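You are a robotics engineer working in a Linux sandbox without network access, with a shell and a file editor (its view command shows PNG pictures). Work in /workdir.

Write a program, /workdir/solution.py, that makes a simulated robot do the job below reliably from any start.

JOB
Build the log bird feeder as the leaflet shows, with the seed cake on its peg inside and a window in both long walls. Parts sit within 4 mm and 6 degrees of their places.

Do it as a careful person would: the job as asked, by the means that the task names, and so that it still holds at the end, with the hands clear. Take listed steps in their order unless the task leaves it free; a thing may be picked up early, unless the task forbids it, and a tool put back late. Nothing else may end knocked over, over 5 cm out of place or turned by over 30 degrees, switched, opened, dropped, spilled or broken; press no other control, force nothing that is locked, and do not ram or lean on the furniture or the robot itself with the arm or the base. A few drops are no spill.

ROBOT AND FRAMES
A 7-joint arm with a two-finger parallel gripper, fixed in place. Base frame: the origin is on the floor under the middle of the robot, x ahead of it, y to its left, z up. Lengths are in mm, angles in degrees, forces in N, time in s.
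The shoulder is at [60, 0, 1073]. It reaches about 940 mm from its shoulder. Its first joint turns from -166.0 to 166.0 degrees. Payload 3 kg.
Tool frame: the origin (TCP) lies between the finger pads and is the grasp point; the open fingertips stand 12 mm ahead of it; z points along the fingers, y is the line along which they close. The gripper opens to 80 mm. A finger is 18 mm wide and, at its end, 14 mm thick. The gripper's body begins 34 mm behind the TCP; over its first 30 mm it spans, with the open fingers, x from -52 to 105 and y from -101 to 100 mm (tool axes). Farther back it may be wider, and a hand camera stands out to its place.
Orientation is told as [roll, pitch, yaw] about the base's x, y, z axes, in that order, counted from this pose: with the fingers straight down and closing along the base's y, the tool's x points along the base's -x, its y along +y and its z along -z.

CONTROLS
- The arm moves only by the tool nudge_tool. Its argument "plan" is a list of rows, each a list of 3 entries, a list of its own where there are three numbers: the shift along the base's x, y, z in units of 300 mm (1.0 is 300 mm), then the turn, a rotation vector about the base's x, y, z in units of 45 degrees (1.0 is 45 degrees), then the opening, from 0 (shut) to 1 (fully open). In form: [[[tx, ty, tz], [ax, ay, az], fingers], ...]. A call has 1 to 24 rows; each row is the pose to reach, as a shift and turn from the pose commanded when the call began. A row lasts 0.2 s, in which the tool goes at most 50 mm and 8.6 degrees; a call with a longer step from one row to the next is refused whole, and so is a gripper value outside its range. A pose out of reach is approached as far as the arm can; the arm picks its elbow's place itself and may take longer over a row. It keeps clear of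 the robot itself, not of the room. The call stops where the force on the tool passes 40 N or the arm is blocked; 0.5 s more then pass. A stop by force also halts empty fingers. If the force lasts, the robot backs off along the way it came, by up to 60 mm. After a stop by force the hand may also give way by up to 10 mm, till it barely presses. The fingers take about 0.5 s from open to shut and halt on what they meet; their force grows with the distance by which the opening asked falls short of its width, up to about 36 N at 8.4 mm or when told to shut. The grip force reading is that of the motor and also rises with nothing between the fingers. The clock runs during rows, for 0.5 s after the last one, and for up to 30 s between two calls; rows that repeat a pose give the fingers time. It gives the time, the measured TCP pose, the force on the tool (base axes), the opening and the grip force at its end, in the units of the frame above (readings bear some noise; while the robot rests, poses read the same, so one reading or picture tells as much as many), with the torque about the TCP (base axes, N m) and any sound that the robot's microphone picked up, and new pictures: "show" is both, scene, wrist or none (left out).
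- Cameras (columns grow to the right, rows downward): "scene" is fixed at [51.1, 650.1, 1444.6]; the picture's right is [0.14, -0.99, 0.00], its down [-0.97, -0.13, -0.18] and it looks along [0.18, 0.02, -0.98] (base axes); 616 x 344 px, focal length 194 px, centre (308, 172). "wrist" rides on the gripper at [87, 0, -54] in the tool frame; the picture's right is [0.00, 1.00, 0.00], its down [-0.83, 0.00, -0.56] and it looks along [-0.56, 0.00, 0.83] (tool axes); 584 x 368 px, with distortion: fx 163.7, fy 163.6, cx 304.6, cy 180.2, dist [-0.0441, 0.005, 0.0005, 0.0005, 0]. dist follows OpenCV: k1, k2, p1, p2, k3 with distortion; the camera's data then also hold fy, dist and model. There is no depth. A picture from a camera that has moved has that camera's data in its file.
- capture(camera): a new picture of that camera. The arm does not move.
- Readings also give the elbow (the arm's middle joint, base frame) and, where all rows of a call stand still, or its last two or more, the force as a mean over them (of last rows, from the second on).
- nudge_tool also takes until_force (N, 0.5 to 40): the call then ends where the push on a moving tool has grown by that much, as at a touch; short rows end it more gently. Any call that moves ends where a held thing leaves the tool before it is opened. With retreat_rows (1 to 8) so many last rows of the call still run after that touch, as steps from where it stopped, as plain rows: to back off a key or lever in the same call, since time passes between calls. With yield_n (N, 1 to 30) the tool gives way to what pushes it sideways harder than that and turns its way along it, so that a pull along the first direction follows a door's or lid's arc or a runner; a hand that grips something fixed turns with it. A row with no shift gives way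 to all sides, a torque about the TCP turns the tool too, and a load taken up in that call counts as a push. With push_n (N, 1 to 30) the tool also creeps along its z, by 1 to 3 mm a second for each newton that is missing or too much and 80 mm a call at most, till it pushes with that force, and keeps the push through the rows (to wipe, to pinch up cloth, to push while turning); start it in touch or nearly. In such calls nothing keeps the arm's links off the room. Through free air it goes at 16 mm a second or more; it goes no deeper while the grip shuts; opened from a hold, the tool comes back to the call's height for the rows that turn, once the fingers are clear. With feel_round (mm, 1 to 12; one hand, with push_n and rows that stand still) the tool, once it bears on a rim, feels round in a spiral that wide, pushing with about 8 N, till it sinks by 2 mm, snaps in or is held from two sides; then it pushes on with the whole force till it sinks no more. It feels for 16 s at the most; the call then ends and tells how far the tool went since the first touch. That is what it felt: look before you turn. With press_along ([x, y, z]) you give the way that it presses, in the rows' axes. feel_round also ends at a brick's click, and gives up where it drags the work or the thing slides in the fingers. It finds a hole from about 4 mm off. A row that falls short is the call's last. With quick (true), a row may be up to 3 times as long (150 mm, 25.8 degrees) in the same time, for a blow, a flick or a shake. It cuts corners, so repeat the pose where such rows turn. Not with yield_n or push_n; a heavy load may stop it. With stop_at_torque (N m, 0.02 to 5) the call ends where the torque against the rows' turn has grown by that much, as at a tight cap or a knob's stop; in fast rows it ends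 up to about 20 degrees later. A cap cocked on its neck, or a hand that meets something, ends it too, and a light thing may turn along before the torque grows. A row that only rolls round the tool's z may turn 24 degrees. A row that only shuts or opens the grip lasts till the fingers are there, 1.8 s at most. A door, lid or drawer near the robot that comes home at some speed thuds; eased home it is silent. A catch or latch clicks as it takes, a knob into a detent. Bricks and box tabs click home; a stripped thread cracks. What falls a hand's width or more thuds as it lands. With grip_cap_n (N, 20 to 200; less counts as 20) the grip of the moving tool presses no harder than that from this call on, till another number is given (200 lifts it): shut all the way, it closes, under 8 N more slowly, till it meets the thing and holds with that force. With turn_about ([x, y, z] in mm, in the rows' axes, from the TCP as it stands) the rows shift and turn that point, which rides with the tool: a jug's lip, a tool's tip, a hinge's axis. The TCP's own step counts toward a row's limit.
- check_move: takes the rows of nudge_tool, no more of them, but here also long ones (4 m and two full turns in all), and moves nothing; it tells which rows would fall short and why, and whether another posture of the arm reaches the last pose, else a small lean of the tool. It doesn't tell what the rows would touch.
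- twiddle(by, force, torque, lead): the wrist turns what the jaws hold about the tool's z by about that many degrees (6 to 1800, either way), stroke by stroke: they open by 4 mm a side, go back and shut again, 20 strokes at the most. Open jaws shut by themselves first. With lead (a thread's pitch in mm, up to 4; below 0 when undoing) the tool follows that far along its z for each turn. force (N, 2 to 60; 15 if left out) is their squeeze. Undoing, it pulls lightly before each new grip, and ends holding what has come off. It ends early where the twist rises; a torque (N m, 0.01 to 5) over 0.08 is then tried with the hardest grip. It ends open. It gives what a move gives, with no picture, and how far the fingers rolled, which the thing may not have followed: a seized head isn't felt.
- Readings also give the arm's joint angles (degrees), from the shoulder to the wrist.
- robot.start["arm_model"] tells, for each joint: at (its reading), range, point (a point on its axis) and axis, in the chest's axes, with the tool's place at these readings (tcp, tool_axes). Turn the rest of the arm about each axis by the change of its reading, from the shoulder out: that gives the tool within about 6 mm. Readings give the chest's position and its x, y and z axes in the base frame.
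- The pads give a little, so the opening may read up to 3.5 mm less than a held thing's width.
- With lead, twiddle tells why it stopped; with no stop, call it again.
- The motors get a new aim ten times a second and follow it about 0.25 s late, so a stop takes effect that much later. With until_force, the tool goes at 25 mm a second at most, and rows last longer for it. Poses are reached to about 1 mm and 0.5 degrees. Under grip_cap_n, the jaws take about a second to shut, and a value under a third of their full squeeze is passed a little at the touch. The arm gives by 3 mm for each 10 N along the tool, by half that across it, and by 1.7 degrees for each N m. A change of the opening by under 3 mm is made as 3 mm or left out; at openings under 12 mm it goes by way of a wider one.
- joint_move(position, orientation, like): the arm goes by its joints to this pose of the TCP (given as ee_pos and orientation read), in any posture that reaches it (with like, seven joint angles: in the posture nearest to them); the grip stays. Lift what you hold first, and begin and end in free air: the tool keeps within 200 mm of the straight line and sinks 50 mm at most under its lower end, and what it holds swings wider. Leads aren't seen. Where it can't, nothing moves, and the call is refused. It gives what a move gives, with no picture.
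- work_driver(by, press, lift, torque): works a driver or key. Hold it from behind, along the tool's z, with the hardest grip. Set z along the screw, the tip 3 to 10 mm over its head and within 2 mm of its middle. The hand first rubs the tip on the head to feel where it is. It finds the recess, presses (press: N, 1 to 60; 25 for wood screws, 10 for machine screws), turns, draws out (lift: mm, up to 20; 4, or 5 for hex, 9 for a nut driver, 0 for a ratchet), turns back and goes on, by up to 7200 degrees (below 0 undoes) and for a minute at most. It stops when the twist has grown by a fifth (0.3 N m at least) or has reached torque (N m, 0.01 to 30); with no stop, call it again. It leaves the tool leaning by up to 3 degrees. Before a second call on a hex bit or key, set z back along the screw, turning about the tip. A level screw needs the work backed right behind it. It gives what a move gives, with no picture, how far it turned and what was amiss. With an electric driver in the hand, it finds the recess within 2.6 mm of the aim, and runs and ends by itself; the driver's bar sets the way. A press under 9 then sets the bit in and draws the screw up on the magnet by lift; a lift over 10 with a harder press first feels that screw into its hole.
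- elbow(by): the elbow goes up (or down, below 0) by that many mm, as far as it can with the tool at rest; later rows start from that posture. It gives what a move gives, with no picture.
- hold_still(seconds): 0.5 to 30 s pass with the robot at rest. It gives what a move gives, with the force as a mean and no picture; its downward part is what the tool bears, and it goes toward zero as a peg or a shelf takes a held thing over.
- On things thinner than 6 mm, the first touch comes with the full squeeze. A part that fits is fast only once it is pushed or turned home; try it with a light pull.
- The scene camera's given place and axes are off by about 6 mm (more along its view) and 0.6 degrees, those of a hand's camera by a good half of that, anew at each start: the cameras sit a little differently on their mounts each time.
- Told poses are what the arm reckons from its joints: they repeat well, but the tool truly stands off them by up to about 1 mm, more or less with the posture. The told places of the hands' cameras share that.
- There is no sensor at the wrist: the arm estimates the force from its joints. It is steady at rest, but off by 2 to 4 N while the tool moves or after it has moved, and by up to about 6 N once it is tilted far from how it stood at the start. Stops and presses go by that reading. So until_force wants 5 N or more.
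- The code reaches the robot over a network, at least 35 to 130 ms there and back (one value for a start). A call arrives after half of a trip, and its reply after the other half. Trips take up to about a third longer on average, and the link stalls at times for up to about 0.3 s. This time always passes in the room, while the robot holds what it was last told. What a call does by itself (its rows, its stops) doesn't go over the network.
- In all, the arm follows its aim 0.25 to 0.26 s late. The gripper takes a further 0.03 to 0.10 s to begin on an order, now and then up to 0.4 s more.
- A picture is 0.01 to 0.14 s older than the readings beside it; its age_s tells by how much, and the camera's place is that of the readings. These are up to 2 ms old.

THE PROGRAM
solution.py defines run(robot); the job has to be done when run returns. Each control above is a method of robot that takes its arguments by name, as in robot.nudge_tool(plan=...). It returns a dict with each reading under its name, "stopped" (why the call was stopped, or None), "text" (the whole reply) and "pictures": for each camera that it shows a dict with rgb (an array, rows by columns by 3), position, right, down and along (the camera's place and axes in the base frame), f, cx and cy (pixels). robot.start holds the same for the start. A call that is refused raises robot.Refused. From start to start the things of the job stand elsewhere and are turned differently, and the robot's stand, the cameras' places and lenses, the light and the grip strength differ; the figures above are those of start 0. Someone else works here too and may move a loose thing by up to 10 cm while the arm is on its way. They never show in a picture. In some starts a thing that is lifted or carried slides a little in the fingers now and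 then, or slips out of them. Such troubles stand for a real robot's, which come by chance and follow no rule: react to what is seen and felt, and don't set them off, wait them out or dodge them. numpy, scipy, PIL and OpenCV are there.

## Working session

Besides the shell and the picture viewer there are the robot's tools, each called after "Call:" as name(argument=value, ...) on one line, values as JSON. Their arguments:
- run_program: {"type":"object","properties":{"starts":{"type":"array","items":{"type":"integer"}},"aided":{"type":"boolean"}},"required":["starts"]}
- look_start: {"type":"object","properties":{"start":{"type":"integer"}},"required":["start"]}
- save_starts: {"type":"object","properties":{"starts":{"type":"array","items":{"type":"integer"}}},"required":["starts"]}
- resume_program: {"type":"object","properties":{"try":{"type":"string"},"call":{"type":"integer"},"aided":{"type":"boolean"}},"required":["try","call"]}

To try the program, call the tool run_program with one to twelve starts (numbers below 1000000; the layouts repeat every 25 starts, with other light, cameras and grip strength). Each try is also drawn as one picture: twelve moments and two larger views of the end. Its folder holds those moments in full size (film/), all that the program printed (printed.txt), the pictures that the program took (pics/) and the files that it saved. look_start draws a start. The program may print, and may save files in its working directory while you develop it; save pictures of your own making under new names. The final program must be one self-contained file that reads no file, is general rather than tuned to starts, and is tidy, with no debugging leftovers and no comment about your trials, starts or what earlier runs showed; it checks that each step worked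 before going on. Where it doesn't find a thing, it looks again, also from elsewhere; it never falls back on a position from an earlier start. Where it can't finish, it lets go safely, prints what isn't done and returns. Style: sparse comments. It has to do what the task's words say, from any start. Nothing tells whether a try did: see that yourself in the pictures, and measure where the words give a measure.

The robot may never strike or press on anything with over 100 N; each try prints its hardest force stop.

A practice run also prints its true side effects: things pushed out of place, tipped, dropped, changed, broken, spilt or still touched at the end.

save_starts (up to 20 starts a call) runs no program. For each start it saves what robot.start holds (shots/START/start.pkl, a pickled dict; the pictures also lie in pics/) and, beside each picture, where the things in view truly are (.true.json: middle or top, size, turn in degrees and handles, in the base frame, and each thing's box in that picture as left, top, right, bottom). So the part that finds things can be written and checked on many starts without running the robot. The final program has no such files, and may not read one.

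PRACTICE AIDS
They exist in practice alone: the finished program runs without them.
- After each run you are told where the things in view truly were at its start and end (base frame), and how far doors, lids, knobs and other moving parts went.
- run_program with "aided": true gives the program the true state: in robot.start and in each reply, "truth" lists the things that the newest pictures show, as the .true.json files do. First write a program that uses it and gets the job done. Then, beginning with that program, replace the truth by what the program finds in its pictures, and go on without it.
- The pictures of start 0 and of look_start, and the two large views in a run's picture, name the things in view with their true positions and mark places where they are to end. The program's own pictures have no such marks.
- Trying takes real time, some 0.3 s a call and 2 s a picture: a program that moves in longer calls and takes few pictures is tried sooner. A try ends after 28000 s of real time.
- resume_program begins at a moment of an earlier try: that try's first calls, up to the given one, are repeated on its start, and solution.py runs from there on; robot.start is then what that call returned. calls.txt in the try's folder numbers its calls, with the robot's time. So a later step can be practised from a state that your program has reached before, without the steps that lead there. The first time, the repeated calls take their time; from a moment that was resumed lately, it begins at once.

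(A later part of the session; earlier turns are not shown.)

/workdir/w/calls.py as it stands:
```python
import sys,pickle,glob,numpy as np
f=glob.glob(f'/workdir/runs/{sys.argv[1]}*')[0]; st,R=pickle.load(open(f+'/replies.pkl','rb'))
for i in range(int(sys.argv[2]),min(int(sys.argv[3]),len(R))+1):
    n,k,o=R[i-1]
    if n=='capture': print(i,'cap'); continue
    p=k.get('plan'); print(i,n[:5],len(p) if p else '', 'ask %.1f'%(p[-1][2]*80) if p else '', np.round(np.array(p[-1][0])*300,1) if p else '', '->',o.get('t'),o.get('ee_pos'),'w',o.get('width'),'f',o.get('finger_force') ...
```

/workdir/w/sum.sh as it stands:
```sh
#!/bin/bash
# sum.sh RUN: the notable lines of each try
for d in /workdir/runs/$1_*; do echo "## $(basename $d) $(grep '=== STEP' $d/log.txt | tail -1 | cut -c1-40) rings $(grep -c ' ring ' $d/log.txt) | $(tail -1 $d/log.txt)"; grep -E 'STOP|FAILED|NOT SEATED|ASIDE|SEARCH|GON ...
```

Call:
run_program(starts=[537,538,539,540,541,542,543,544,545,546,547,548])

```text
start 537: the program ran to its end; ended at 632 s after 388 calls; force stops 0; side effects: none; picture: runs/055_start537/film.png
truly, at the start (base frame, mm): 
truly, at the end (base frame, mm): feeder floor middle [591.0, 187.0, 758.0], turned 40.0 degrees; short log middle [536.0, 161.0, 817.0], turned -50.0 degrees; short log middle [537.0, 162.0, 793.0], turned -51.0 degrees; window log middle [554.0, 232.0, 780.0], turned 40.0 degrees; short log middle [626.0, 235.0, 817.0], turned -50.0 degrees; short log middle [537.0, 162.0, 768.0], turned 129.0 degrees; window log middle [553.0, 232.0, 805.0], turned 39.0 degrees; short log middle [626.0, 235.0, 793.0], turned 130.0 degrees; short log middle [626.0, 235.0, 768.0], turned -51.0 degrees; gable middle [553.0, 232.0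, 842.0], turned -140.0 degrees; roof half middle [628.0, 238.0, 854.0], turned 40.0 degrees; gable middle [609.0, 164.0, 842.0], turned 40.0 degrees; roof half middle [533.0, 159.0, 854.0], turned -140.0 degrees; ridge beam middle [581.0, 198.0, 866.0], turned -50.0 degrees; leaflet middle [765.0, 396.0, 873.0], turned -45.0 degrees
The bird feeder is built.
real 1237 s, 106 pictures

start 538: the program ran to its end; ended at 670 s after 412 calls; force stops 0; side effects: none; picture: runs/055_start538/film.png
truly, at the start (base frame, mm): feeder floor middle [547.0, 390.0, 758.0], turned 135.0 degrees; seed cake middle [482.0, 245.0, 752.0], turned -165.0 degrees; short log middle [28.0, 625.0, 752.0], turned 36.0 degrees; short log middle [79.0, 530.0, 752.0], turned 17.0 degrees; window log middle [201.0, 772.0, 752.0], turned -154.0 degrees; window log middle [223.0, 664.0, 752.0], turned 27.0 degrees; short log middle [347.0, 193.0, 752.0], turned -23.0 degrees; short log middle [200.0, 438.0, 752.0], turned 34.0 degrees; window log middle [226.0, 559.0, 752.0], turned 46.0 degrees; window log middle [311.0, 572.0, 752.0], turned 56.0 degrees; short log middle [247.0, 408.0, 752.0], turned 49.0 degrees; short log middle [272.0, 371.0, 752.0], turned 45.0 degrees; gable middle [378.0, 523.0, 764.0], turned 62.0 degrees; roof half middle [679.0, 277.0, 750.0], turned -43.0 degrees; gable middle [360.0, 382.0, 764.0], turned 50.0 degrees; roof half middle [773.0, 152.0, 750.0], turned 150.0 degrees
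truly, at the end (base frame, mm): feeder floor middle [547.0, 390.0, 758.0], turned 135.0 degrees; gable middle [568.0, 411.0, 842.0], turned 135.0 degrees; roof half middle [581.0, 336.0, 854.0], turned -45.0 degrees; gable middle [506.0, 349.0, 842.0], turned 135.0 degrees; roof half middle [493.0, 424.0, 854.0], turned 135.0 degrees; ridge beam middle [537.0, 380.0, 866.0], turned -135.0 degrees; perch middle [599.0, 442.0, 773.0], turned 135.0 degrees; leaflet middle [626.0, 645.0, 873.0], turned -41.0 degrees
The bird feeder is built.
real 1228 s, 109 pictures

start 539: the program ran to its end; ended at 769 s after 455 calls; force stops 0; side effects: none; picture: runs/055_start539/film.png
truly, at the start (base frame, mm): feeder floor middle [675.0, 10.0, 758.0], turned -90.0 degrees; seed cake middle [816.0, -54.0, 752.0], turned -51.0 degrees; short log middle [555.0, 430.0, 752.0], turned 0.0 degrees; short log middle [536.0, 504.0, 752.0], turned 35.0 degrees; window log middle [780.0, 498.0, 752.0], turned 73.0 degrees; window log middle [781.0, 388.0, 752.0], turned 0.0 degrees; short log middle [522.0, 354.0, 752.0], turned -32.0 degrees; short log middle [559.0, 278.0, 752.0], turned -2.0 degrees; window log middle [714.0, 335.0, 752.0], turned -5.0 degrees; window log middle [745.0, 274.0, 752.0], turned 8.0 degrees; short log middle [539.0, 221.0, 752.0], turned 9.0 degrees; short log middle [514.0, 7.0, 752.0], turned -63.0 degrees; gable middle [783.0, 221.0, 764.0], turned 5.0 degrees; roof half middle [758.0, -192.0, 750.0], turned -94.0 degrees; gable middle [690.0, 147.0, 764.0], turned 11.0 degrees; roof half middle [614.0, -380.0, 750.0], turned -104.0 degrees
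truly, at the end (base frame, mm): feeder floor middle [675.0, 10.0, 758.0], turned -90.0 degrees; window log middle [647.0, 9.0, 780.0], turned 90.0 degrees; short log middle [691.0, 67.0, 768.0], turned 180.0 degrees; gable middle [736.0, 9.0, 842.0], turned 90.0 degrees; roof half middle [691.0, -53.0, 854.0], turned -90.0 degrees; gable middle [647.0, 9.0, 842.0], turned 90.0 degrees; roof half middle [691.0, 71.0, 854.0], turned 90.0 degrees; ridge beam middle [691.0, 9.0, 866.0], turned 180.0 degrees; perch middle [602.0, 10.0, 773.0], turned -90.0 degrees; leaflet middle [964.0, -43.0, 873.0], turned -90.0 degrees
The bird feeder is built.
real 1356 s, 125 pictures

start 540: the program ran to its end; ended at 608 s after 380 calls; force stops 0; side effects: none; picture: runs/055_start540/film.png
truly, at the start (base frame, mm): feeder floor middle [386.0, 460.0, 758.0], turned 42.0 degrees; seed cake middle [323.0, 263.0, 752.0], turned -34.0 degrees; short log middle [-118.0, 644.0, 752.0], turned 176.0 degrees; short log middle [-28.0, 564.0, 752.0], turned 25.0 degrees; window log middle [72.0, 833.0, 752.0], turned -4.0 degrees; window log middle [145.0, 756.0, 752.0], turned 46.0 degrees; short log middle [85.0, 461.0, 752.0], turned 60.0 degrees; short log middle [23.0, 525.0, 752.0], turned 43.0 degrees; window log middle [136.0, 652.0, 752.0], turned 49.0 degrees; window log middle [249.0, 676.0, 752.0], turned 45.0 degrees; short log middle [217.0, 352.0, 752.0], turned -52.0 degrees; short log middle [161.0, 447.0, 752.0], turned -137.0 degrees; gable middle [233.0, 609.0, 764.0], turned 44.0 degrees; roof half middle [521.0, 329.0, 750.0], turned -34.0 degrees; gable middle [309.0, 620.0, 764.0], turned 51.0 degrees; roof half middle [609.0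, 160.0, 750.0], turned -163.0 degrees
truly, at the end (base frame, mm): feeder floor middle [386.0, 460.0, 758.0], turned 42.0 degrees; seed cake middle [376.0, 472.0, 768.0], turned 67.0 degrees; gable middle [347.0, 506.0, 842.0], turned 42.0 degrees; roof half middle [422.0, 514.0, 854.0], turned 42.0 degrees; gable middle [406.0, 440.0, 842.0], turned 42.0 degrees; roof half middle [330.0, 431.0, 854.0], turned -138.0 degrees; ridge beam middle [376.0, 472.0, 866.0], turned -48.0 degrees; leaflet middle [627.0, 565.0, 873.0], turned -47.0 degrees
The bird feeder is built.
real 1239 s, 96 pictures

start 541: the program ran to its end; ended at 770 s after 428 calls; force stops 0; side effects: none; picture: runs/055_start541/film.png
truly, at the start (base frame, mm): 
truly, at the end (base frame, mm): feeder floor middle [401.0, 329.0, 758.0], turned 123.0 degrees; window log middle [426.0, 346.0, 780.0], turned 123.0 degrees; window log middle [353.0, 297.0, 780.0], turned 123.0 degrees; short log middle [357.0, 370.0, 793.0], turned 33.0 degrees; short log middle [357.0, 370.0, 768.0], turned -147.0 degrees; short log middle [421.0, 273.0, 768.0], turned 33.0 degrees; gable middle [426.0, 345.0, 842.0], turned 123.0 degrees; roof half middle [423.0, 269.0, 854.0], turned -57.0 degrees; gable middle [353.0, 298.0, 842.0], turned 123.0 degrees; roof half middle [355.0, 373.0, 854.0], turned 123.0 degrees; ridge beam middle [389.0, 321.0, 866.0], turned -147.0 degrees
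The bird feeder is built.
real 1448 s, 113 pictures

start 542: the program ran to its end; ended at 614 s after 374 calls; force stops 0; side effects: none; picture: runs/055_start542/film.png
truly, at the start (base frame, mm): 
truly, at the end (base frame, mm): feeder floor middle [451.0, 438.0, 758.0], turned -43.0 degrees; gable middle [433.0, 417.0, 842.0], turned 138.0 degrees; roof half middle [508.0, 408.0, 854.0], turned -42.0 degrees; gable middle [492.0, 483.0, 842.0], turned 137.0 degrees; roof half middle [417.0, 492.0, 854.0], turned 138.0 degrees; ridge beam middle [463.0, 450.0, 866.0], turned -132.0 degrees; leaflet middle [680.0, 603.0, 873.0], turned -42.0 degrees
The bird feeder is built.
real 1171 s, 97 pictures

start 543: the program ran to its end; ended at 674 s after 411 calls; force stops 0; side effects: none; picture: runs/055_start543/film.png
truly, at the start (base frame, mm): 
truly, at the end (base frame, mm): feeder floor middle [423.0, 526.0, 758.0], turned 153.0 degrees; short log middle [365.0, 540.0, 817.0], turned 63.0 degrees; window log middle [437.0, 553.0, 780.0], turned 153.0 degrees; window log middle [397.0, 474.0, 780.0], turned 153.0 degrees; short log middle [365.0, 539.0, 793.0], turned 63.0 degrees; short log middle [365.0, 539.0, 768.0], turned -117.0 degrees; window log middle [436.0, 552.0, 805.0], turned 153.0 degrees; window log middle [397.0, 474.0, 805.0], turned 153.0 degrees; short log middle [469.0, 487.0, 768.0], turned -117.0 degrees; gable middle [397.0, 474.0, 842.0], turned 153.0 degrees; roof half middle [472.0, 486.0, 854.0], turned -27.0 degrees; gable middle [436.0, 553.0, 842.0], turned 153.0 degrees; roof half middle [361.0, 541.0, 854.0], turned 152.0 degrees; ridge beam middle [416.0, 513.0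, 866.0], turned -117.0 degrees; fan vane middle [-131.0, 774.0, 766.0], turned 45.0 degrees; fan vane middle [-164.0, 807.0, 766.0], turned 45.0 degrees
Stopped: no perch was found. Not built in: 1 x perch.
real 1242 s, 119 pictures

start 544: the program ran to its end; ended at 748 s after 463 calls; force stops 0; side effects: none; picture: runs/055_start544/film.png
truly, at the start (base frame, mm): 
truly, at the end (base frame, mm): feeder floor middle [511.0, 460.0, 758.0], turned -48.0 degrees; gable middle [557.0, 498.0, 842.0], turned 132.0 degrees; roof half middle [565.0, 423.0, 854.0], turned -48.0 degrees; gable middle [491.0, 440.0, 842.0], turned -49.0 degrees; roof half middle [483.0, 516.0, 854.0], turned 131.0 degrees; ridge beam middle [524.0, 469.0, 866.0], turned -138.0 degrees; perch middle [456.0, 411.0, 773.0], turned 132.0 degrees; leaflet middle [712.0, 732.0, 873.0], turned -47.0 degrees
The bird feeder is built.
real 1388 s, 117 pictures

start 545: the program ran to its end; ended at 609 s after 380 calls; force stops 0; side effects: none; picture: runs/055_start545/film.png
truly, at the start (base frame, mm): feeder floor middle [475.0, 324.0, 758.0], turned 79.0 degrees; seed cake middle [551.0, 144.0, 752.0], turned -57.0 degrees; short log middle [37.0, 468.0, 752.0], turned -45.0 degrees; short log middle [112.0, 561.0, 752.0], turned 58.0 degrees; window log middle [287.0, 766.0, 752.0], turned -54.0 degrees; window log middle [172.0, 684.0, 752.0], turned -57.0 degrees; short log middle [162.0, 482.0, 752.0], turned 45.0 degrees; short log middle [206.0, 439.0, 752.0], turned 48.0 degrees; window log middle [269.0, 615.0, 752.0], turned 40.0 degrees; window log middle [301.0, 584.0, 752.0], turned 44.0 degrees; short log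 middle [235.0, 408.0, 752.0], turned 45.0 degrees; short log middle [303.0, 252.0, 752.0], turned -33.0 degrees; gable middle [353.0, 539.0, 764.0], turned 44.0 degrees; roof half middle [681.0, 225.0, 750.0], turned 135.0 degrees; gable middle [335.0, 435.0, 764.0], turned 55.0 degrees; roof half middle [814.0, 147.0, 750.0], turned -25.0 degrees
truly, at the end (base frame, mm): gable middle [418.0, 336.0, 842.0], turned 79.0 degrees; roof half middle [448.0, 267.0, 854.0], turned -101.0 degrees; gable middle [504.0, 319.0, 842.0], turned 79.0 degrees; roof half middle [473.0, 388.0, 854.0], turned 79.0 degrees; ridge beam middle [460.0, 327.0, 866.0], turned -11.0 degrees; leaflet middle [691.0, 558.0, 873.0], turned -58.0 degrees
The bird feeder is built.
real 1209 s, 99 pictures

start 546: the program ran to its end; ended at 613 s after 371 calls; force stops 0; side effects: none; picture: runs/055_start546/film.png
truly, at the start (base frame, mm): 
truly, at the end (base frame, mm): feeder floor middle [493.0, 444.0, 758.0], turned -39.0 degrees; short log middle [458.0, 493.0, 817.0], turned -130.0 degrees; window log middle [475.0, 422.0, 780.0], turned 141.0 degrees; window log middle [474.0, 422.0, 805.0], turned 141.0 degrees; short log middle [548.0, 419.0, 768.0], turned -129.0 degrees; gable middle [531.0, 490.0, 842.0], turned 140.0 degrees; roof half middle [455.0, 495.0, 854.0], turned 140.0 degrees; gable middle [475.0, 422.0, 842.0], turned 141.0 degrees; roof half middle [550.0, 417.0, 854.0], turned -39.0 degrees; ridge beam middle [502.0, 456.0, 866.0], turned -130.0 degrees; perch middle [447.0, 388.0, 773.0], turned -39.0 degrees; leaflet middle [757.0, 663.0, 873.0], turned -43.0 degrees
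The bird feeder is built.
real 1171 s, 96 pictures

start 547: the program ran to its end; ended at 836 s after 491 calls; force stops 0; side effects: none; picture: runs/055_start547/film.png
truly, at the start (base frame, mm): feeder floor middle [594.0, 148.0, 758.0], turned -148.0 degrees; seed cake middle [688.0, -36.0, 752.0], turned 112.0 degrees; short log middle [244.0, 430.0, 752.0], turned 43.0 degrees; short log middle [210.0, 476.0, 752.0], turned -153.0 degrees; window log middle [381.0, 648.0, 752.0], turned 57.0 degrees; window log middle [264.0, 396.0, 752.0], turned 46.0 degrees; short log middle [258.0, 305.0, 752.0], turned 43.0 degrees; short log middle [313.0, 254.0, 752.0], turned 29.0 degrees; window log middle [384.0, 442.0, 752.0], turned 33.0 degrees; window log middle [439.0, 399.0, 752.0], turned 47.0 degrees; short log middle [393.0, 192.0, 752.0], turned 17.0 degrees; short log middle [450.0, 53.0, 752.0], turned 107.0 degrees; gable middle [473.0, 358.0, 764.0], turned 44.0 degrees; roof half middle [787.0, 32.0, 750.0], turned 56.0 degrees; gable middle [508.0, 318.0, 764.0], turned 40.0 degrees; roof half middle [918.0, -71.0, 750.0], turned 140.0 degrees
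truly, at the end (base frame, mm): feeder floor middle [594.0, 148.0, 758.0], turned -148.0 degrees; window log middle [579.0, 173.0, 780.0], turned 31.0 degrees; window log middle [579.0, 172.0, 805.0], turned 32.0 degrees; short log middle [651.0, 166.0, 817.0], turned 122.0 degrees; gable middle [579.0, 173.0, 842.0], turned 32.0 degrees; roof half middle [654.0, 168.0, 854.0], turned 32.0 degrees; gable middle [625.0, 98.0, 842.0], turned 32.0 degrees; roof half middle [549.0, 103.0, 854.0], turned -148.0 degrees; ridge beam middle [602.0, 136.0, 866.0], turned -58.0 degrees; perch middle [555.0, 210.0, 773.0], turned -148.0 degrees; leaflet middle [682.0, 443.0, 873.0], turned -47.0 degrees
The bird feeder is built.
real 1465 s, 125 pictures

start 548: the program ran to its end; ended at 676 s after 415 calls; force stops 0; side effects: none; picture: runs/055_start548/film.png
truly, at the start (base frame, mm): feeder floor middle [519.0, 113.0, 758.0], turned 89.0 degrees; seed cake middle [349.0, 208.0, 752.0], turned 79.0 degrees; short log middle [409.0, 545.0, 752.0], turned 88.0 degrees; short log middle [349.0, 571.0, 752.0], turned 79.0 degrees; window log middle [771.0, 506.0, 752.0], turned 28.0 degrees; window log middle [580.0, 513.0, 752.0], turned 21.0 degrees; short log middle [398.0, 416.0, 752.0], turned 0.0 degrees; short log middle [411.0, 359.0, 752.0], turned 0.0 degrees; window log middle [594.0, 415.0, 752.0], turned -2.0 degrees; window log middle [588.0, 374.0, 752.0], turned 0.0 degrees; short log middle [421.0, 322.0, 752.0], turned 1.0 degrees; short log middle [407.0, 268.0, 752.0], turned -1.0 degrees; gable middle [599.0, 329.0, 764.0], turned 4.0 degrees; roof half middle [616.0, -87.0, 750.0], turned -91.0 degrees; gable middle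 [586.0, 252.0, 764.0], turned 9.0 degrees; roof half middle [619.0, -254.0, 750.0], turned 41.0 degrees
truly, at the end (base frame, mm): feeder floor middle [519.0, 113.0, 758.0], turned 90.0 degrees; gable middle [549.0, 114.0, 842.0], turned 90.0 degrees; roof half middle [504.0, 52.0, 854.0], turned -90.0 degrees; gable middle [461.0, 115.0, 842.0], turned 90.0 degrees; roof half middle [504.0, 176.0, 854.0], turned 89.0 degrees; ridge beam middle [504.0, 114.0, 866.0], turned 179.0 degrees; leaflet middle [820.0, 120.0, 873.0], turned -91.0 degrees
The bird feeder is built.
real 1276 s, 109 pictures
```

```bash
cd /workdir/w; H=22 W=200 ./sum.sh 055 | cut -c1-210 | head -150
```

```text
## 055_start537  380  618 1220 === STEP 10 end rings 0 |  388  632 1237 END pics 106
  59  116  350   SEARCH [('notch-up log', 1)] [592.66 188.04 758.2 ]
  62  134  373    spotted 1 (260, 0.55, (0,)) [('gable', array([490., 388., 765.]), 0.6, array([0., 0., 1.]), False)]
  62  134  373   SEARCHED [('gable', array([490., 388., 765.]), 0.6, array([0., 0., 1.]), False)] missing []
 104  204  510   there False short log 0.62 [ 0.  0.  0. -0.  0.  0.]
 104  204  510   BACK OFF [  0.26   0.28 -55.    -0.1    0.3   -0.07] 40.0
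 105  205  511   SEARCH [('short log', 1)] [341.62 247.95 752.95]
 107  206  515    spotted 1 (260, 0.55, (0,)) [('short log', array([368., 292., 753.]), 0.75, array([-0.,  0.,  1.]), False)]
 107  206  515   SEARCHED [('short log', array([368., 292., 753.]), 0.75, array([-0.,  0.,  1.]), False)] missing []
 107  206  515   PICK FAILED 79.9
 286  472  990   SET ASIDE
## 055_start538  405  660 1216 === STEP 10 end rings 2 |  412  670 1228 END pics 109
 136  250  560   there False notch-up log 0.71 [ 0.  0.  0. -0. -0. -0.]
 136  250  560   BACK OFF [ -0.05  -0.07 -54.81  -0.1    0.    -0.1 ] 39.7
 137  251  561   SEARCH [('notch-up log', 1)] [200.22 770.72 752.19]
 139  255  567    spotted 1 (260, 0.55, (0,)) [('notch-up log', array([268., 729., 749.]), 0.74, array([-0.,  1.,  0.]), False)]
 139  255  567   SEARCHED [('notch-up log', array([268., 729., 749.]), 0.74, array([-0.,  1.,  0.]), False)] missing []
 139  255  567   PICK FAILED 79.7
 146  270  581   SET ASIDE
 162  298  625   SET ASIDE
## 055_start539  447  755 1342 === STEP 10 end rings 7 |  455  769 1356 END pics 125
  57  115  369   SEARCH [('notch-up log', 1)] [674.37   9.94 757.44]
  80  176  470    spotted 7 (2000, 0.15, (0, 25)) [('notch-down log', array([745., 273., 752.]), 0.51, array([0., 0., 1.]), False)]
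  82  195  482    spotted 1 (260, 0.55, (0,)) [('notch-down log', array([745., 274., 752.]), 0.81, array([0., 0., 1.]), False)]
  82  195  482   SEARCHED [('notch-down log', array([745., 274., 752.]), 0.81, array([0., 0., 1.]), False)] missing []
 207  385  782 STOP stopped in row 4: the held thing left the tool [581.7, 323.5, 789.5] [-1.4, -0.6, 0.1] 0.0
 208  385  782   SEARCH [('short log', 1)] [580.9  322.75 782.29]
 210  389  788    spotted 1 (260, 0.55, (0,)) [('short log', array([573., 308., 749.]), 0.72, array([-0.,  1.,  0.]), False)]
 210  389  788   SEARCHED [('short log', array([573., 308., 749.]), 0.72, array([-0.,  1.,  0.]), False)] missing []
 210  389  788   PICK FAILED 79.8
 212  392  792   there False short log 0.60 [ 0.  0.  0. -0.  0. -0.]
 212  392  792   BACK OFF [  0.7   -0.32 -54.96   0.2   -0.1    0.13] 39.8
 213  393  793   SEARCH [('short log', 1)] [553.99 429.88 752.19]
 215  395  798    spotted 1 (260, 0.55, (0,)) [('short log', array([629., 377., 752.]), 0.76, array([-0., -0.,  1.]), False)]
 215  395  798   SEARCHED [('short log', array([629., 377., 752.]), 0.76, array([-0., -0.,  1.]), False)] missing []
 215  395  798   PICK FAILED 79.8
 295  514  981   SET ASIDE
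 310  539 1012   SET ASIDE
## 055_start540  373  596 1225 === STEP 10 end rings 14 |  380  608 1239 END pics 96
  60  137  414 STOP stopped in row 3: the held thing left the tool [322.0, 262.7, 758.3] [0.0, 0.6, 0.8] 44.5
## 055_start541  421  760 1438 === STEP 10 end rings 16 |  428  770 1448 END pics 113
  53  108  366   SEARCH [('notch-up log', 1)] [402.39 329.54 757.5 ]
  75  174  500    spotted 7 (2000, 0.15, (0, 25)) [('notch-down log', array([302., 602., 752.]), 0.48, array([-0.,  0.,  1.]), False)]
  77  196  513    spotted 1 (260, 0.55, (0,)) [('notch-down log', array([302., 601., 752.]), 0.74, array([-0.,  0.,  1.]), False)]
  77  196  513   SEARCHED [('notch-down log', array([302., 601., 752.]), 0.74, array([-0.,  0.,  1.]), False)] missing []
 126  279  632 STOP stopped in row 3: the held thing left the tool [172.3, 422.6, 789.7] [1.0, 1.8, -0.3] 0.0
 127  279  633   SEARCH [('short log', 1)] [186.04 435.21 781.95]
 129  281  638    spotted 1 (260, 0.55, (0,)) [('short log', array([182., 435., 752.]), 0.69, array([0., 0., 1.]), False)]
 129  281  638   SEARCHED [('short log', array([182., 435., 752.]), 0.69, array([0., 0., 1.]), False)] missing []
 129  281  638   PICK FAILED 80.1
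## 055_start542  366  598 1155 === STEP 10 end rings 5 |  374  614 1171 END pics 97
## 055_start543  388  639 1196 === STEP 6 perch rings 2 |  411  674 1242 END pics 119
  51  103  345   SEARCH [('notch-up log', 1)] [424.22 526.46 757.02]
  53  113  357    spotted 1 (260, 0.55, (0,)) [('notch-down log', array([223., 681., 752.]), 0.78, array([-0.,  0.,  1.]), False)]
  53  113  357   SEARCHED [('notch-down log', array([223., 681., 752.]), 0.78, array([-0.,  0.,  1.]), False)] missing []
 359  594 1140     CHECK again perch 0.06 [ 0.09 -0.15  0.06 -0.03  0.11  0.21] 0.4
 359  594 1140   SEARCH [('perch', 1)] [457.46 592.57 772.63]
 384  627 1184   SEARCHED [] missing [('perch', 1)]
 384  627 1184   NOT SEATED 0.06 [ 0.09 -0.15  0.06 -0.03  0.11  0.21]
 388  639 1196   SEARCH [('perch', 1)] [424.59 526.88 757.16]
 410  668 1238   SEARCHED [] missing [('perch', 1)]
## 055_start544  456  738 1376 === STEP 10 end rings 13 |  463  748 1388 END pics 117
 191  319  689   SET ASIDE
 222  363  768   BACK OFF [-0.67 -0.13  0.07 -0.2   0.   -0.04] 40.0
 223  364  769   SEARCH [] [329.5  709.88 752.17]
 225  366  772   there False notch-down log 0.75 [0. 0. 0. 0. 0. 0.]
 225  366  772   GONE [('notch-down log', array([329.5 , 709.88, 752.17]))]
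 225  366  773    spotted 1 (260, 0.55, (0,)) [('notch-up log', array([384., 668., 749.]), 0.67, array([ 0.,  1., -0.]), False)]
 225  366  773   SEARCHED [('notch-up log', array([384., 668., 749.]), 0.67, array([ 0.,  1., -0.]), False)] missing []
 225  366  773   PICK FAILED 79.9
 231  375  784   SET ASIDE
 246  401  820   SET ASIDE
 262  431  872   SET ASIDE
 434  705 1321 STOP stopped in row 8: the held thing left the tool [675.5, 321.0, 956.3] [1.2, 2.9, -1.6] 0.0
 434  705 1321 SOUND thud
 434  705 1321   TRAVEL FAILED [739.48  51.16 918.14  -9.78   0.08 -24.1 ] [694.37  27.48 956.35 -50.08  -0.    -5.9 ] [50.2, 38.0, -28.3, 84.5, 14.4, 66.2, 42.7] []
 435  706 1321   SEARCH [('roof half', 1)] [668.74 303.84 945.85]
 437  708 1324    spotted 1 (260, 0.55, (0,)) [('roof half', array([676., 267., 750.]), 0.82, array([ 0., -0.,  1.]), False)]
 437  708 1324   SEARCHED [('roof half', array([676., 267., 750.]), 0.82, array([ 0., -0.,  1.]), False)] missing []
## 055_start545  372  593 1192 === STEP 10 end rings 4 |  380  609 1209 END pics 99
  76  156  458   there False short log 0.60 [0. 0. 0. 0. 0. 0.]
  76  156  458   BACK OFF [  0.07   0.49 -55.09   0.     0.1   -0.03] 40.6
  77  156  458   SEARCH [('short log', 1)] [304.43 252.01 751.46]
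  79  160  464    spotted 1 (260, 0.55, (0,)) [('short log', array([368., 229., 751.]), 0.57, array([-0., -0.,  1.]), False)]
  79  160  464   SEARCHED [('short log', array([368., 229., 751.]), 0.57, array([-0., -0.,  1.]), False)] missing []
  79  160  464   PICK FAILED 80.0
## 055_start546  364  602 1157 === STEP 10 end rings 6 |  371  613 1171 END pics 96
## 055_start547  483  821 1449 === STEP 10 end rings 6 |  491  836 1465 END pics 125
 103  202  499 STOP stopped in row 9: the held thing left the tool [487.3, 189.6, 837.9] [-1.8, -0.7, 0.6] 0.0
 103  202  499   TRAVEL FAILED [620.43  14.   820.   107.77   0.2   -0.  ] [468.61  23.86 838.1   34.94   0.2   -0.1 ] [9.7, 13.0, 13.2, 143.5, -7.8, 24.1, -29.2] []
 104  203  500   SEARCH [('short log', 1)] [497.97 205.13 830.93]
 106  204  504    spotted 1 (260, 0.55, (0,)) [('short log', array([449., 196., 750.]), 0.78, array([0., 1., 0.]), False)]
 106  204  504   SEARCHED [('short log', array([449., 196., 750.]), 0.78, array([0., 1., 0.]), False)] missing []
 255  422  867   BACK OFF [ 7.4  -0.69 -7.05 -0.08 -0.1  -0.02] 46.0
 256  423  868   SEARCH [] [448.07 196.23 749.83]
 259  433  879   SEARCHED [] missing []
 259  433  879   PICK FAILED 80.0
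 264  445  893   BACK OFF [ 29.62  -0.86 -28.81   0.34  -0.3    0.06] 46.0
 265  446  894   SEARCH [] [447.7  196.35 749.83]
 268  456  905   SEARCHED [] missing []
 268  456  905   PICK FAILED 80.0
 273  469  919   BACK OFF [ 9.16 -0.33 -7.86  0.04  0.1  -0.14] 46.0
 274  470  920   SEARCH [] [448.08 195.99 749.83]
 277  480  929   SEARCHED [] missing []
 277  480  929   PICK FAILED 80.0
 282  492  944   BACK OFF [ 29.98  -0.67 -28.47  -0.11  -0.     0.01] 46.0
 283  493  945   SEARCH [] [448.08 196.27 749.83]
 286  503  955   SEARCHED [] missing []
 286  503  955   PICK FAILED 80.0
 291  517  969   BACK OFF [ 6.2   0.25 -5.67  0.07 -0.4  -0.38] 46.0
## 055_start548  408  665 1263 === STEP 10 end rings 12 |  415  676 1276 END pics 109
 235  407  830   SET ASIDE
 354  583 1120     CHECK again ridge 0.74 [ 0.86  0.31  3.24 -0.   -1.67 -0.13] 5.8
 354  583 1120   NOT SEATED 0.74 [ 0.63  0.83  3.27  0.   -1.67  0.18]
```

```bash
cd /workdir; grep -n "perch" runs/055_start543/log.txt | cut -c1-200; sed -n '/STEP 6/,/STEP 7/p' runs/055_start543/log.txt | cut -c1-200 | head -40; tail -32 runs/055_start543/log.txt | cut -c1-200; cat w/show.py
```

```text
5:  53  113  357 survey z 739.77 [ 3.06 -1.84  5.15  0.17  0.34  0.08] floor [424.22 526.46 757.02] 152.9 roof ha:82 ridge:78 short l:77 short l:77 perch:76 roof ha:75 short l:75 short l:73 notch-d:70
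169: 250  418  882 === STEP 6 perch
170: 250  418  883 pick perch [557.  97. 757.] c6.0 at [ 0.  0. 32.] dir [ 0.  0. -1.] close [0. 1. 0.] open 32
171: 252  424  889   there True perch 0.67 [ 0.51  0.22  0.   -0.   -0.    0.03]
182: 268  447  923     seat perch 0.54 [ 0.25 -0.33  0.72  0.06 -0.22 -0.01] 1.0
260: 357  592 1137     seat perch 0.00 [-0.01 -0.02 -0.01 -0.    0.06  0.08] 0.1
263: 359  594 1140     CHECK again perch 0.06 [ 0.09 -0.15  0.06 -0.03  0.11  0.21] 0.4
264: 359  594 1140   SEARCH [('perch', 1)] [457.46 592.57 772.63]
269: 384  627 1184   SEARCHED [] missing [('perch', 1)]
279: 388  639 1196 === STEP 6 perch
280: 388  639 1196   SEARCH [('perch', 1)] [424.59 526.88 757.16]
284: 410  668 1238   SEARCHED [] missing [('perch', 1)]
297:sol.Stuck: no perch was found
 250  418  882 === STEP 6 perch
 250  418  883 pick perch [557.  97. 757.] c6.0 at [ 0.  0. 32.] dir [ 0.  0. -1.] close [0. 1. 0.] open 32
 252  424  889   there True perch 0.67 [ 0.51  0.22  0.   -0.   -0.    0.03]
 255  429  893   grip 9.2 27.2
 259  437  905   held 0.48 [-0.14  0.11  0.44 -0.16  0.06  0.11] w 9.2
 261  438  908   held 0.51 [-0.04 -0.06  0.24 -0.04  0.02 -0.14] w 9.2
 261  438  908   house True [0.39] [-0.    0.35  0.13  0.    0.    0.01]
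 261  438  908   slot [ 0.  0.  0.  0. -0.  0.]
 263  440  911   insert from [ 0.34  0.47 14.49 -0.   -0.02  0.08]
 264  443  915      down [-0.01 -0.43  0.99 -0.1  -0.02  0.08] [-0.9, -0.4, 5.8]
 264  443  915   inserted 1.0
 268  447  923   house True [0.47] [ 0.01 -0.   -0.22  0.    0.   -0.01]
 268  447  923   slot [-0.  0.  0. -0. -0.  0.]
 268  447  923     seat perch 0.54 [ 0.25 -0.33  0.72  0.06 -0.22 -0.01] 1.0
 268  447  923   seated 0.54 [ 0.25 -0.33 -0.    0.    0.   -0.01]
 268  447  923 === STEP 7 gable
 388  639 1196 === STEP 6 perch
 388  639 1196   SEARCH [('perch', 1)] [424.59 526.88 757.16]
 390  641 1199    spotted 1 (260, 0.55, (0,)) []
 396  651 1212    spotted 4 (260, 0.4, (0, 25, 60, 95)) []
 410  668 1238    spotted 7 (2000, 0.15, (0, 25)) []
 410  668 1238   SEARCHED [] missing [('perch', 1)]
 410  668 1238 Traceback (most recent call last):
  File "<string>", line 46, in g
  File "solution.py", line 1895, in build
    self.work_on(min(self.unfinished()))
    ~~~~~~~~~~~~^^^^^^^^^^^^^^^^^^^^^^^^
  File "solution.py", line 1955, in g
    r = f(s, *a, **k)
  File "solution.py", line 1872, in work_on
    grasp, self.wanted = self.choose(step, slots)
                         ~~~~~~~~~~~^^^^^^^^^^^^^
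  File "solution.py", line 1853, in choose
    raise Stuck(f"no {kind} was found")
sol.Stuck: no perch was found

 411  674 1242 END pics 119
 384  627 1184    spotted 7 (2000, 0.15, (0, 25)) []
 384  627 1184   SEARCHED [] missing [('perch', 1)]
 384  627 1184   NOT SEATED 0.06 [ 0.09 -0.15  0.06 -0.03  0.11  0.21]
 386  636 1191   house True [0.71] [-0.25  0.42  0.27  0.   -0.   -0.02]
 386  636 1191   slot [-0.53 -0.09 -0.04 -0.   -0.19  0.43]
 386  636 1192     seat roof half 0.82 [-0.26  0.65 -0.2   0.18 -0.39 -0.21] 1.4
 386  636 1192   seated 0.82 [-0.79  0.38  0.17 -0.   -0.18  0.4 ]
 388  639 1196   house True [0.7] [-0.13 -0.11 -0.48 -0.    0.   -0.27]
 388  639 1196   slot [ 0.83  0.12  0.05  0.   -0.19  0.43]
 388  639 1196     seat roof half 0.77 [-1.38  0.15  0.19 -0.22  0.18 -0.75] 2.5
 388  639 1196   seated 0.77 [-0.56  0.3   0.13  0.    0.12 -0.27]
 388  639 1196 === STEP 6 perch
 388  639 1196   SEARCH [('perch', 1)] [424.59 526.88 757.16]
 390  641 1199    spotted 1 (260, 0.55, (0,)) []
 396  651 1212    spotted 4 (260, 0.4, (0, 25, 60, 95)) []
 410  668 1238    spotted 7 (2000, 0.15, (0, 25)) []
 410  668 1238   SEARCHED [] missing [('perch', 1)]
 410  668 1238 Traceback (most recent call last):
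  File "<string>", line 46, in g
  File "solution.py", line 1895, in build
    self.work_on(min(self.unfinished()))
    ~~~~~~~~~~~~^^^^^^^^^^^^^^^^^^^^^^^^
  File "solution.py", line 1955, in g
    r = f(s, *a, **k)
  File "solution.py", line 1872, in work_on
    grasp, self.wanted = self.choose(step, slots)
                         ~~~~~~~~~~~^^^^^^^^^^^^^
  File "solution.py", line 1853, in choose
    raise Stuck(f"no {kind} was found")
sol.Stuck: no perch was found

 411  674 1242 END pics 119
"""show.py RUN i j ... : overlays of recorded fits (no indices: list them)"""
from base import *
import sys
def records(run):
    folder=glob.glob(f'/workdir/runs/{run}*')[0]
    rec=pickle.load(open(folder+'/rec.pkl','rb')); start,replies=pickle.load(open(folder+'/replies.pkl','rb'))
    caps=[o['pictures']['wrist'] for n,k,o in replies if n=='capture']
    pics=sorted(glob.glob(folder+'/pics/*_wrist.png'),key=lambda f:int(os.path.basename(f).split('_')[0]))[-len(caps):]
    def get(i):
        r=rec[i]; p=dict(caps[r['pic']-1]); p['rgb']=cv2.imread(pics[r['pic']-1])[:,:,::-1].copy()
        return r,View(p,r['tool'],r['width'],r['mount']),[Part(k,q) for k,q,_ in r['parts']]
    return rec,get
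if __name__=='__main__':
    rec,get=records(sys.argv[1])
    if len(sys.argv)==2: print(' | '.join('%d %s %s'%(i,r['tag'],''.join(k[:7] for k,_,w in r['parts'] if w=='me')) for i,r in enumerate(rec)))
    else:
        K=float(os.environ.get('K',2)); crop=tuple(map(int,os.environ.get('C','20,300,140,470').split(','))); ims=[]
        for i in map(int,sys.argv[2:]):
            r,v,P=get(i); ims.append(overlay(v,P if not os.environ.get('RAW') else [],K,crop))
        sheet(ims,min(len(ims),int(os.environ.get('N',2))),'/workdir/w/a.png')
```

View /workdir/runs/055_start543/film.png

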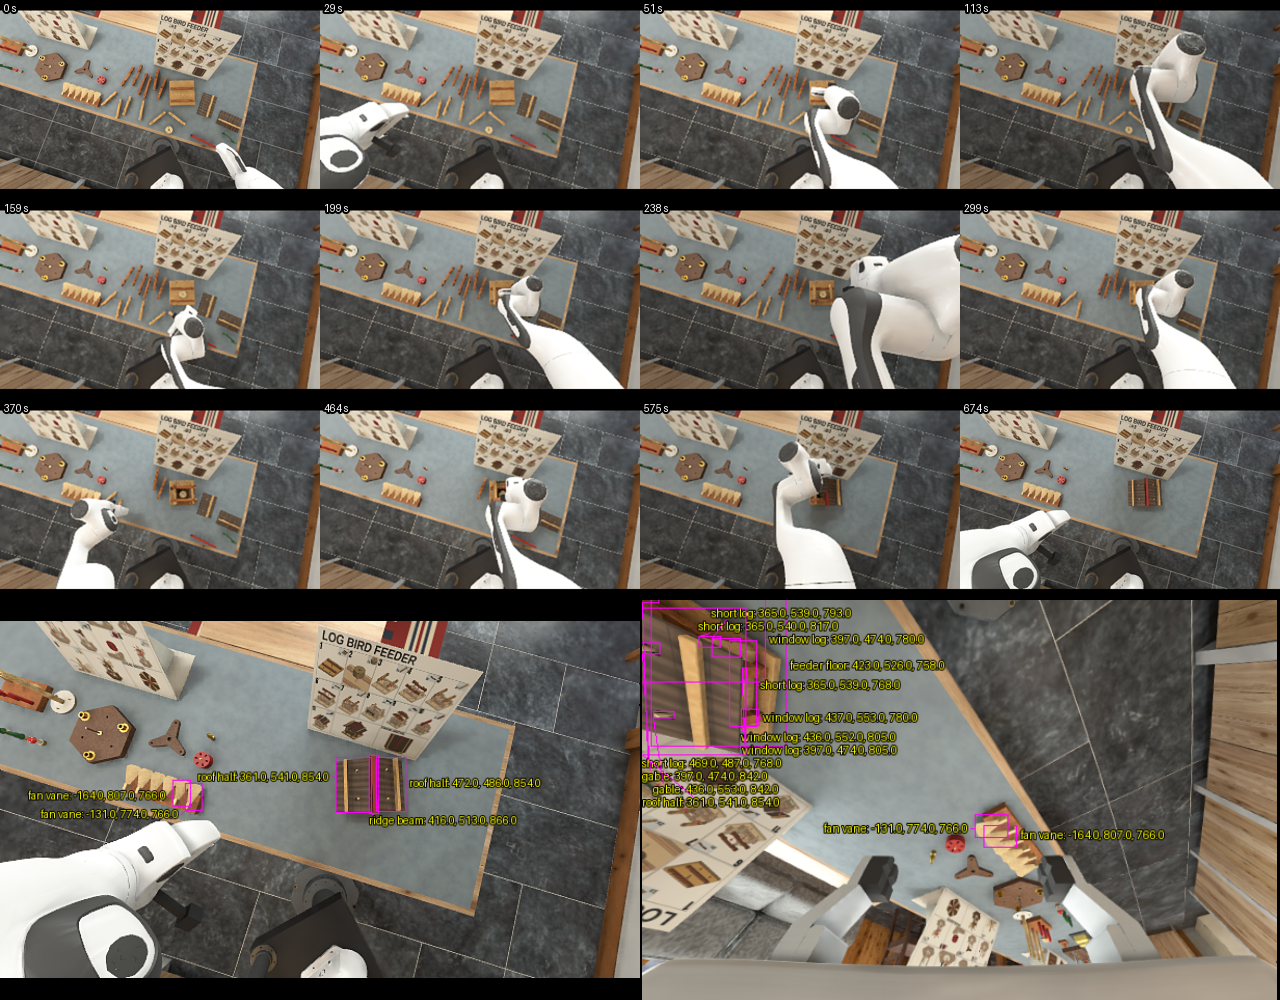

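```bash
cd /workdir/w; python3 show.py 055_start543 | tr '|' '\n' | tail -32 | tr '\n' '|'; echo; ls ../runs/055_start543/pics | tail -50 | tr '\n' ' '; python3 calls.py 055_start543 352 362; python3 - <<'E'
import cv2,numpy as np,glob
f=lambda n:cv2.imread(glob.glob('/workdir/runs/055_start543/pics/%03d_wrist.png'%n)[0])
import os
fs=sorted(glob.glob('/workdir/runs/055_start543/pics/*_wrist.png'),key=lambda f:int(os.path.basename(f).split('_')[0]))
print(len(fs))
E
```

```text
 96 seated roof ha | 97 there roof ha | 98 held roof ha | 99 held roof ha | 100 slot roof ha | 101 slot  | 102 seated roof ha | 103 slot  | 104 slot  | 105 spot  | 106 spot  | 107 spot  | 108 spot  | 109 spot  | 110 spot  | 111 spot  | 112 spot  | 113 spot  | 114 seated  | 115 slot  | 116 seated roof ha | 117 slot  | 118 seated roof ha | 119 spot  | 120 spot  | 121 spot  | 122 spot  | 123 spot  | 124 spot  | 125 spot  | 126 spot  | 127 spot |
398_wrist.json 398_wrist.png 400_wrist.json 400_wrist.png 402_wrist.json 402_wrist.png 404_wrist.json 404_wrist.png 407_wrist.json 407_wrist.png 412_wrist.json 412_wrist.png 414_wrist.json 414_wrist.png 416_wrist.json 416_wrist.png 418_wrist.json 418_wrist.png 420_wrist.json 420_wrist.png 422_wrist.json 422_wrist.png 424_wrist.json 424_wrist.png 426_wrist.json 426_wrist.png 429_wrist.json 429_wrist.png 431_wrist.json 431_wrist.png 433_wrist.json 433_wrist.png 435_wrist.json 435_wrist.png 437_wrist.json 437_wrist.png 439_wrist.json 439_wrist.png 441_wrist.json 441_wrist.png 443_wrist.json 443_wrist.png 445_wrist.json 445_wrist.png 447_wrist.json 447_wrist.png 449_wrist.json 449_wrist.png 451_wrist.json 451_wrist.png 352 nudge 2 ask 0.0 [-0.2 -0.5  2.7] -> 585.6 [344.5, 550.2, 858.0] w 11.5 f 26.9 [0.6, 1.7, -0.6] 
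353 nudge 3 ask 15.3 [0. 0. 0.] -> 587.0 [344.5, 550.2, 858.0] w 15.5 f 0.0 [0.6, 1.7, 0.1] 
354 nudge 10 ask 15.3 [21.1 68.1 47.4] -> 589.6 [365.4, 617.9, 904.6] w 15.5 f 0.1 [0.6, 0.8, -0.7] 
355 cap
356 nudge 8 ask 80.0 [121.7  28.7  -2.6] -> 592.4 [487.4, 647.0, 903.1] w 79.9 f 0.1 [0.2, 1.4, 1.1] 
357 cap
358 nudge 1 ask 80.0 [-0.4  1.3  0.6] -> 593.8 [487.1, 648.5, 903.1] w 79.9 f 0.0 [0.3, 1.6, 1.2] 
359 cap
360 nudge 2 ask 80.0 [ -8.4 -23.3  46.5] -> 595.4 [479.0, 624.9, 949.1] w 79.9 f 0.1 [-0.5, 1.5, 0.6] 
361 cap
362 nudge 11 ask 80.0 [-51.1  -5.4 -10.3] -> 598.6 [427.7, 619.3, 939.0] w 79.9 f 0.1 [0.2, 1.4, 2.0] 
120
```

```bash
cd /workdir/w; K=1.6 C=0,368,0,584 N=2 python3 show.py 055_start543 103 104 105 106
```

```text
(no output)
```

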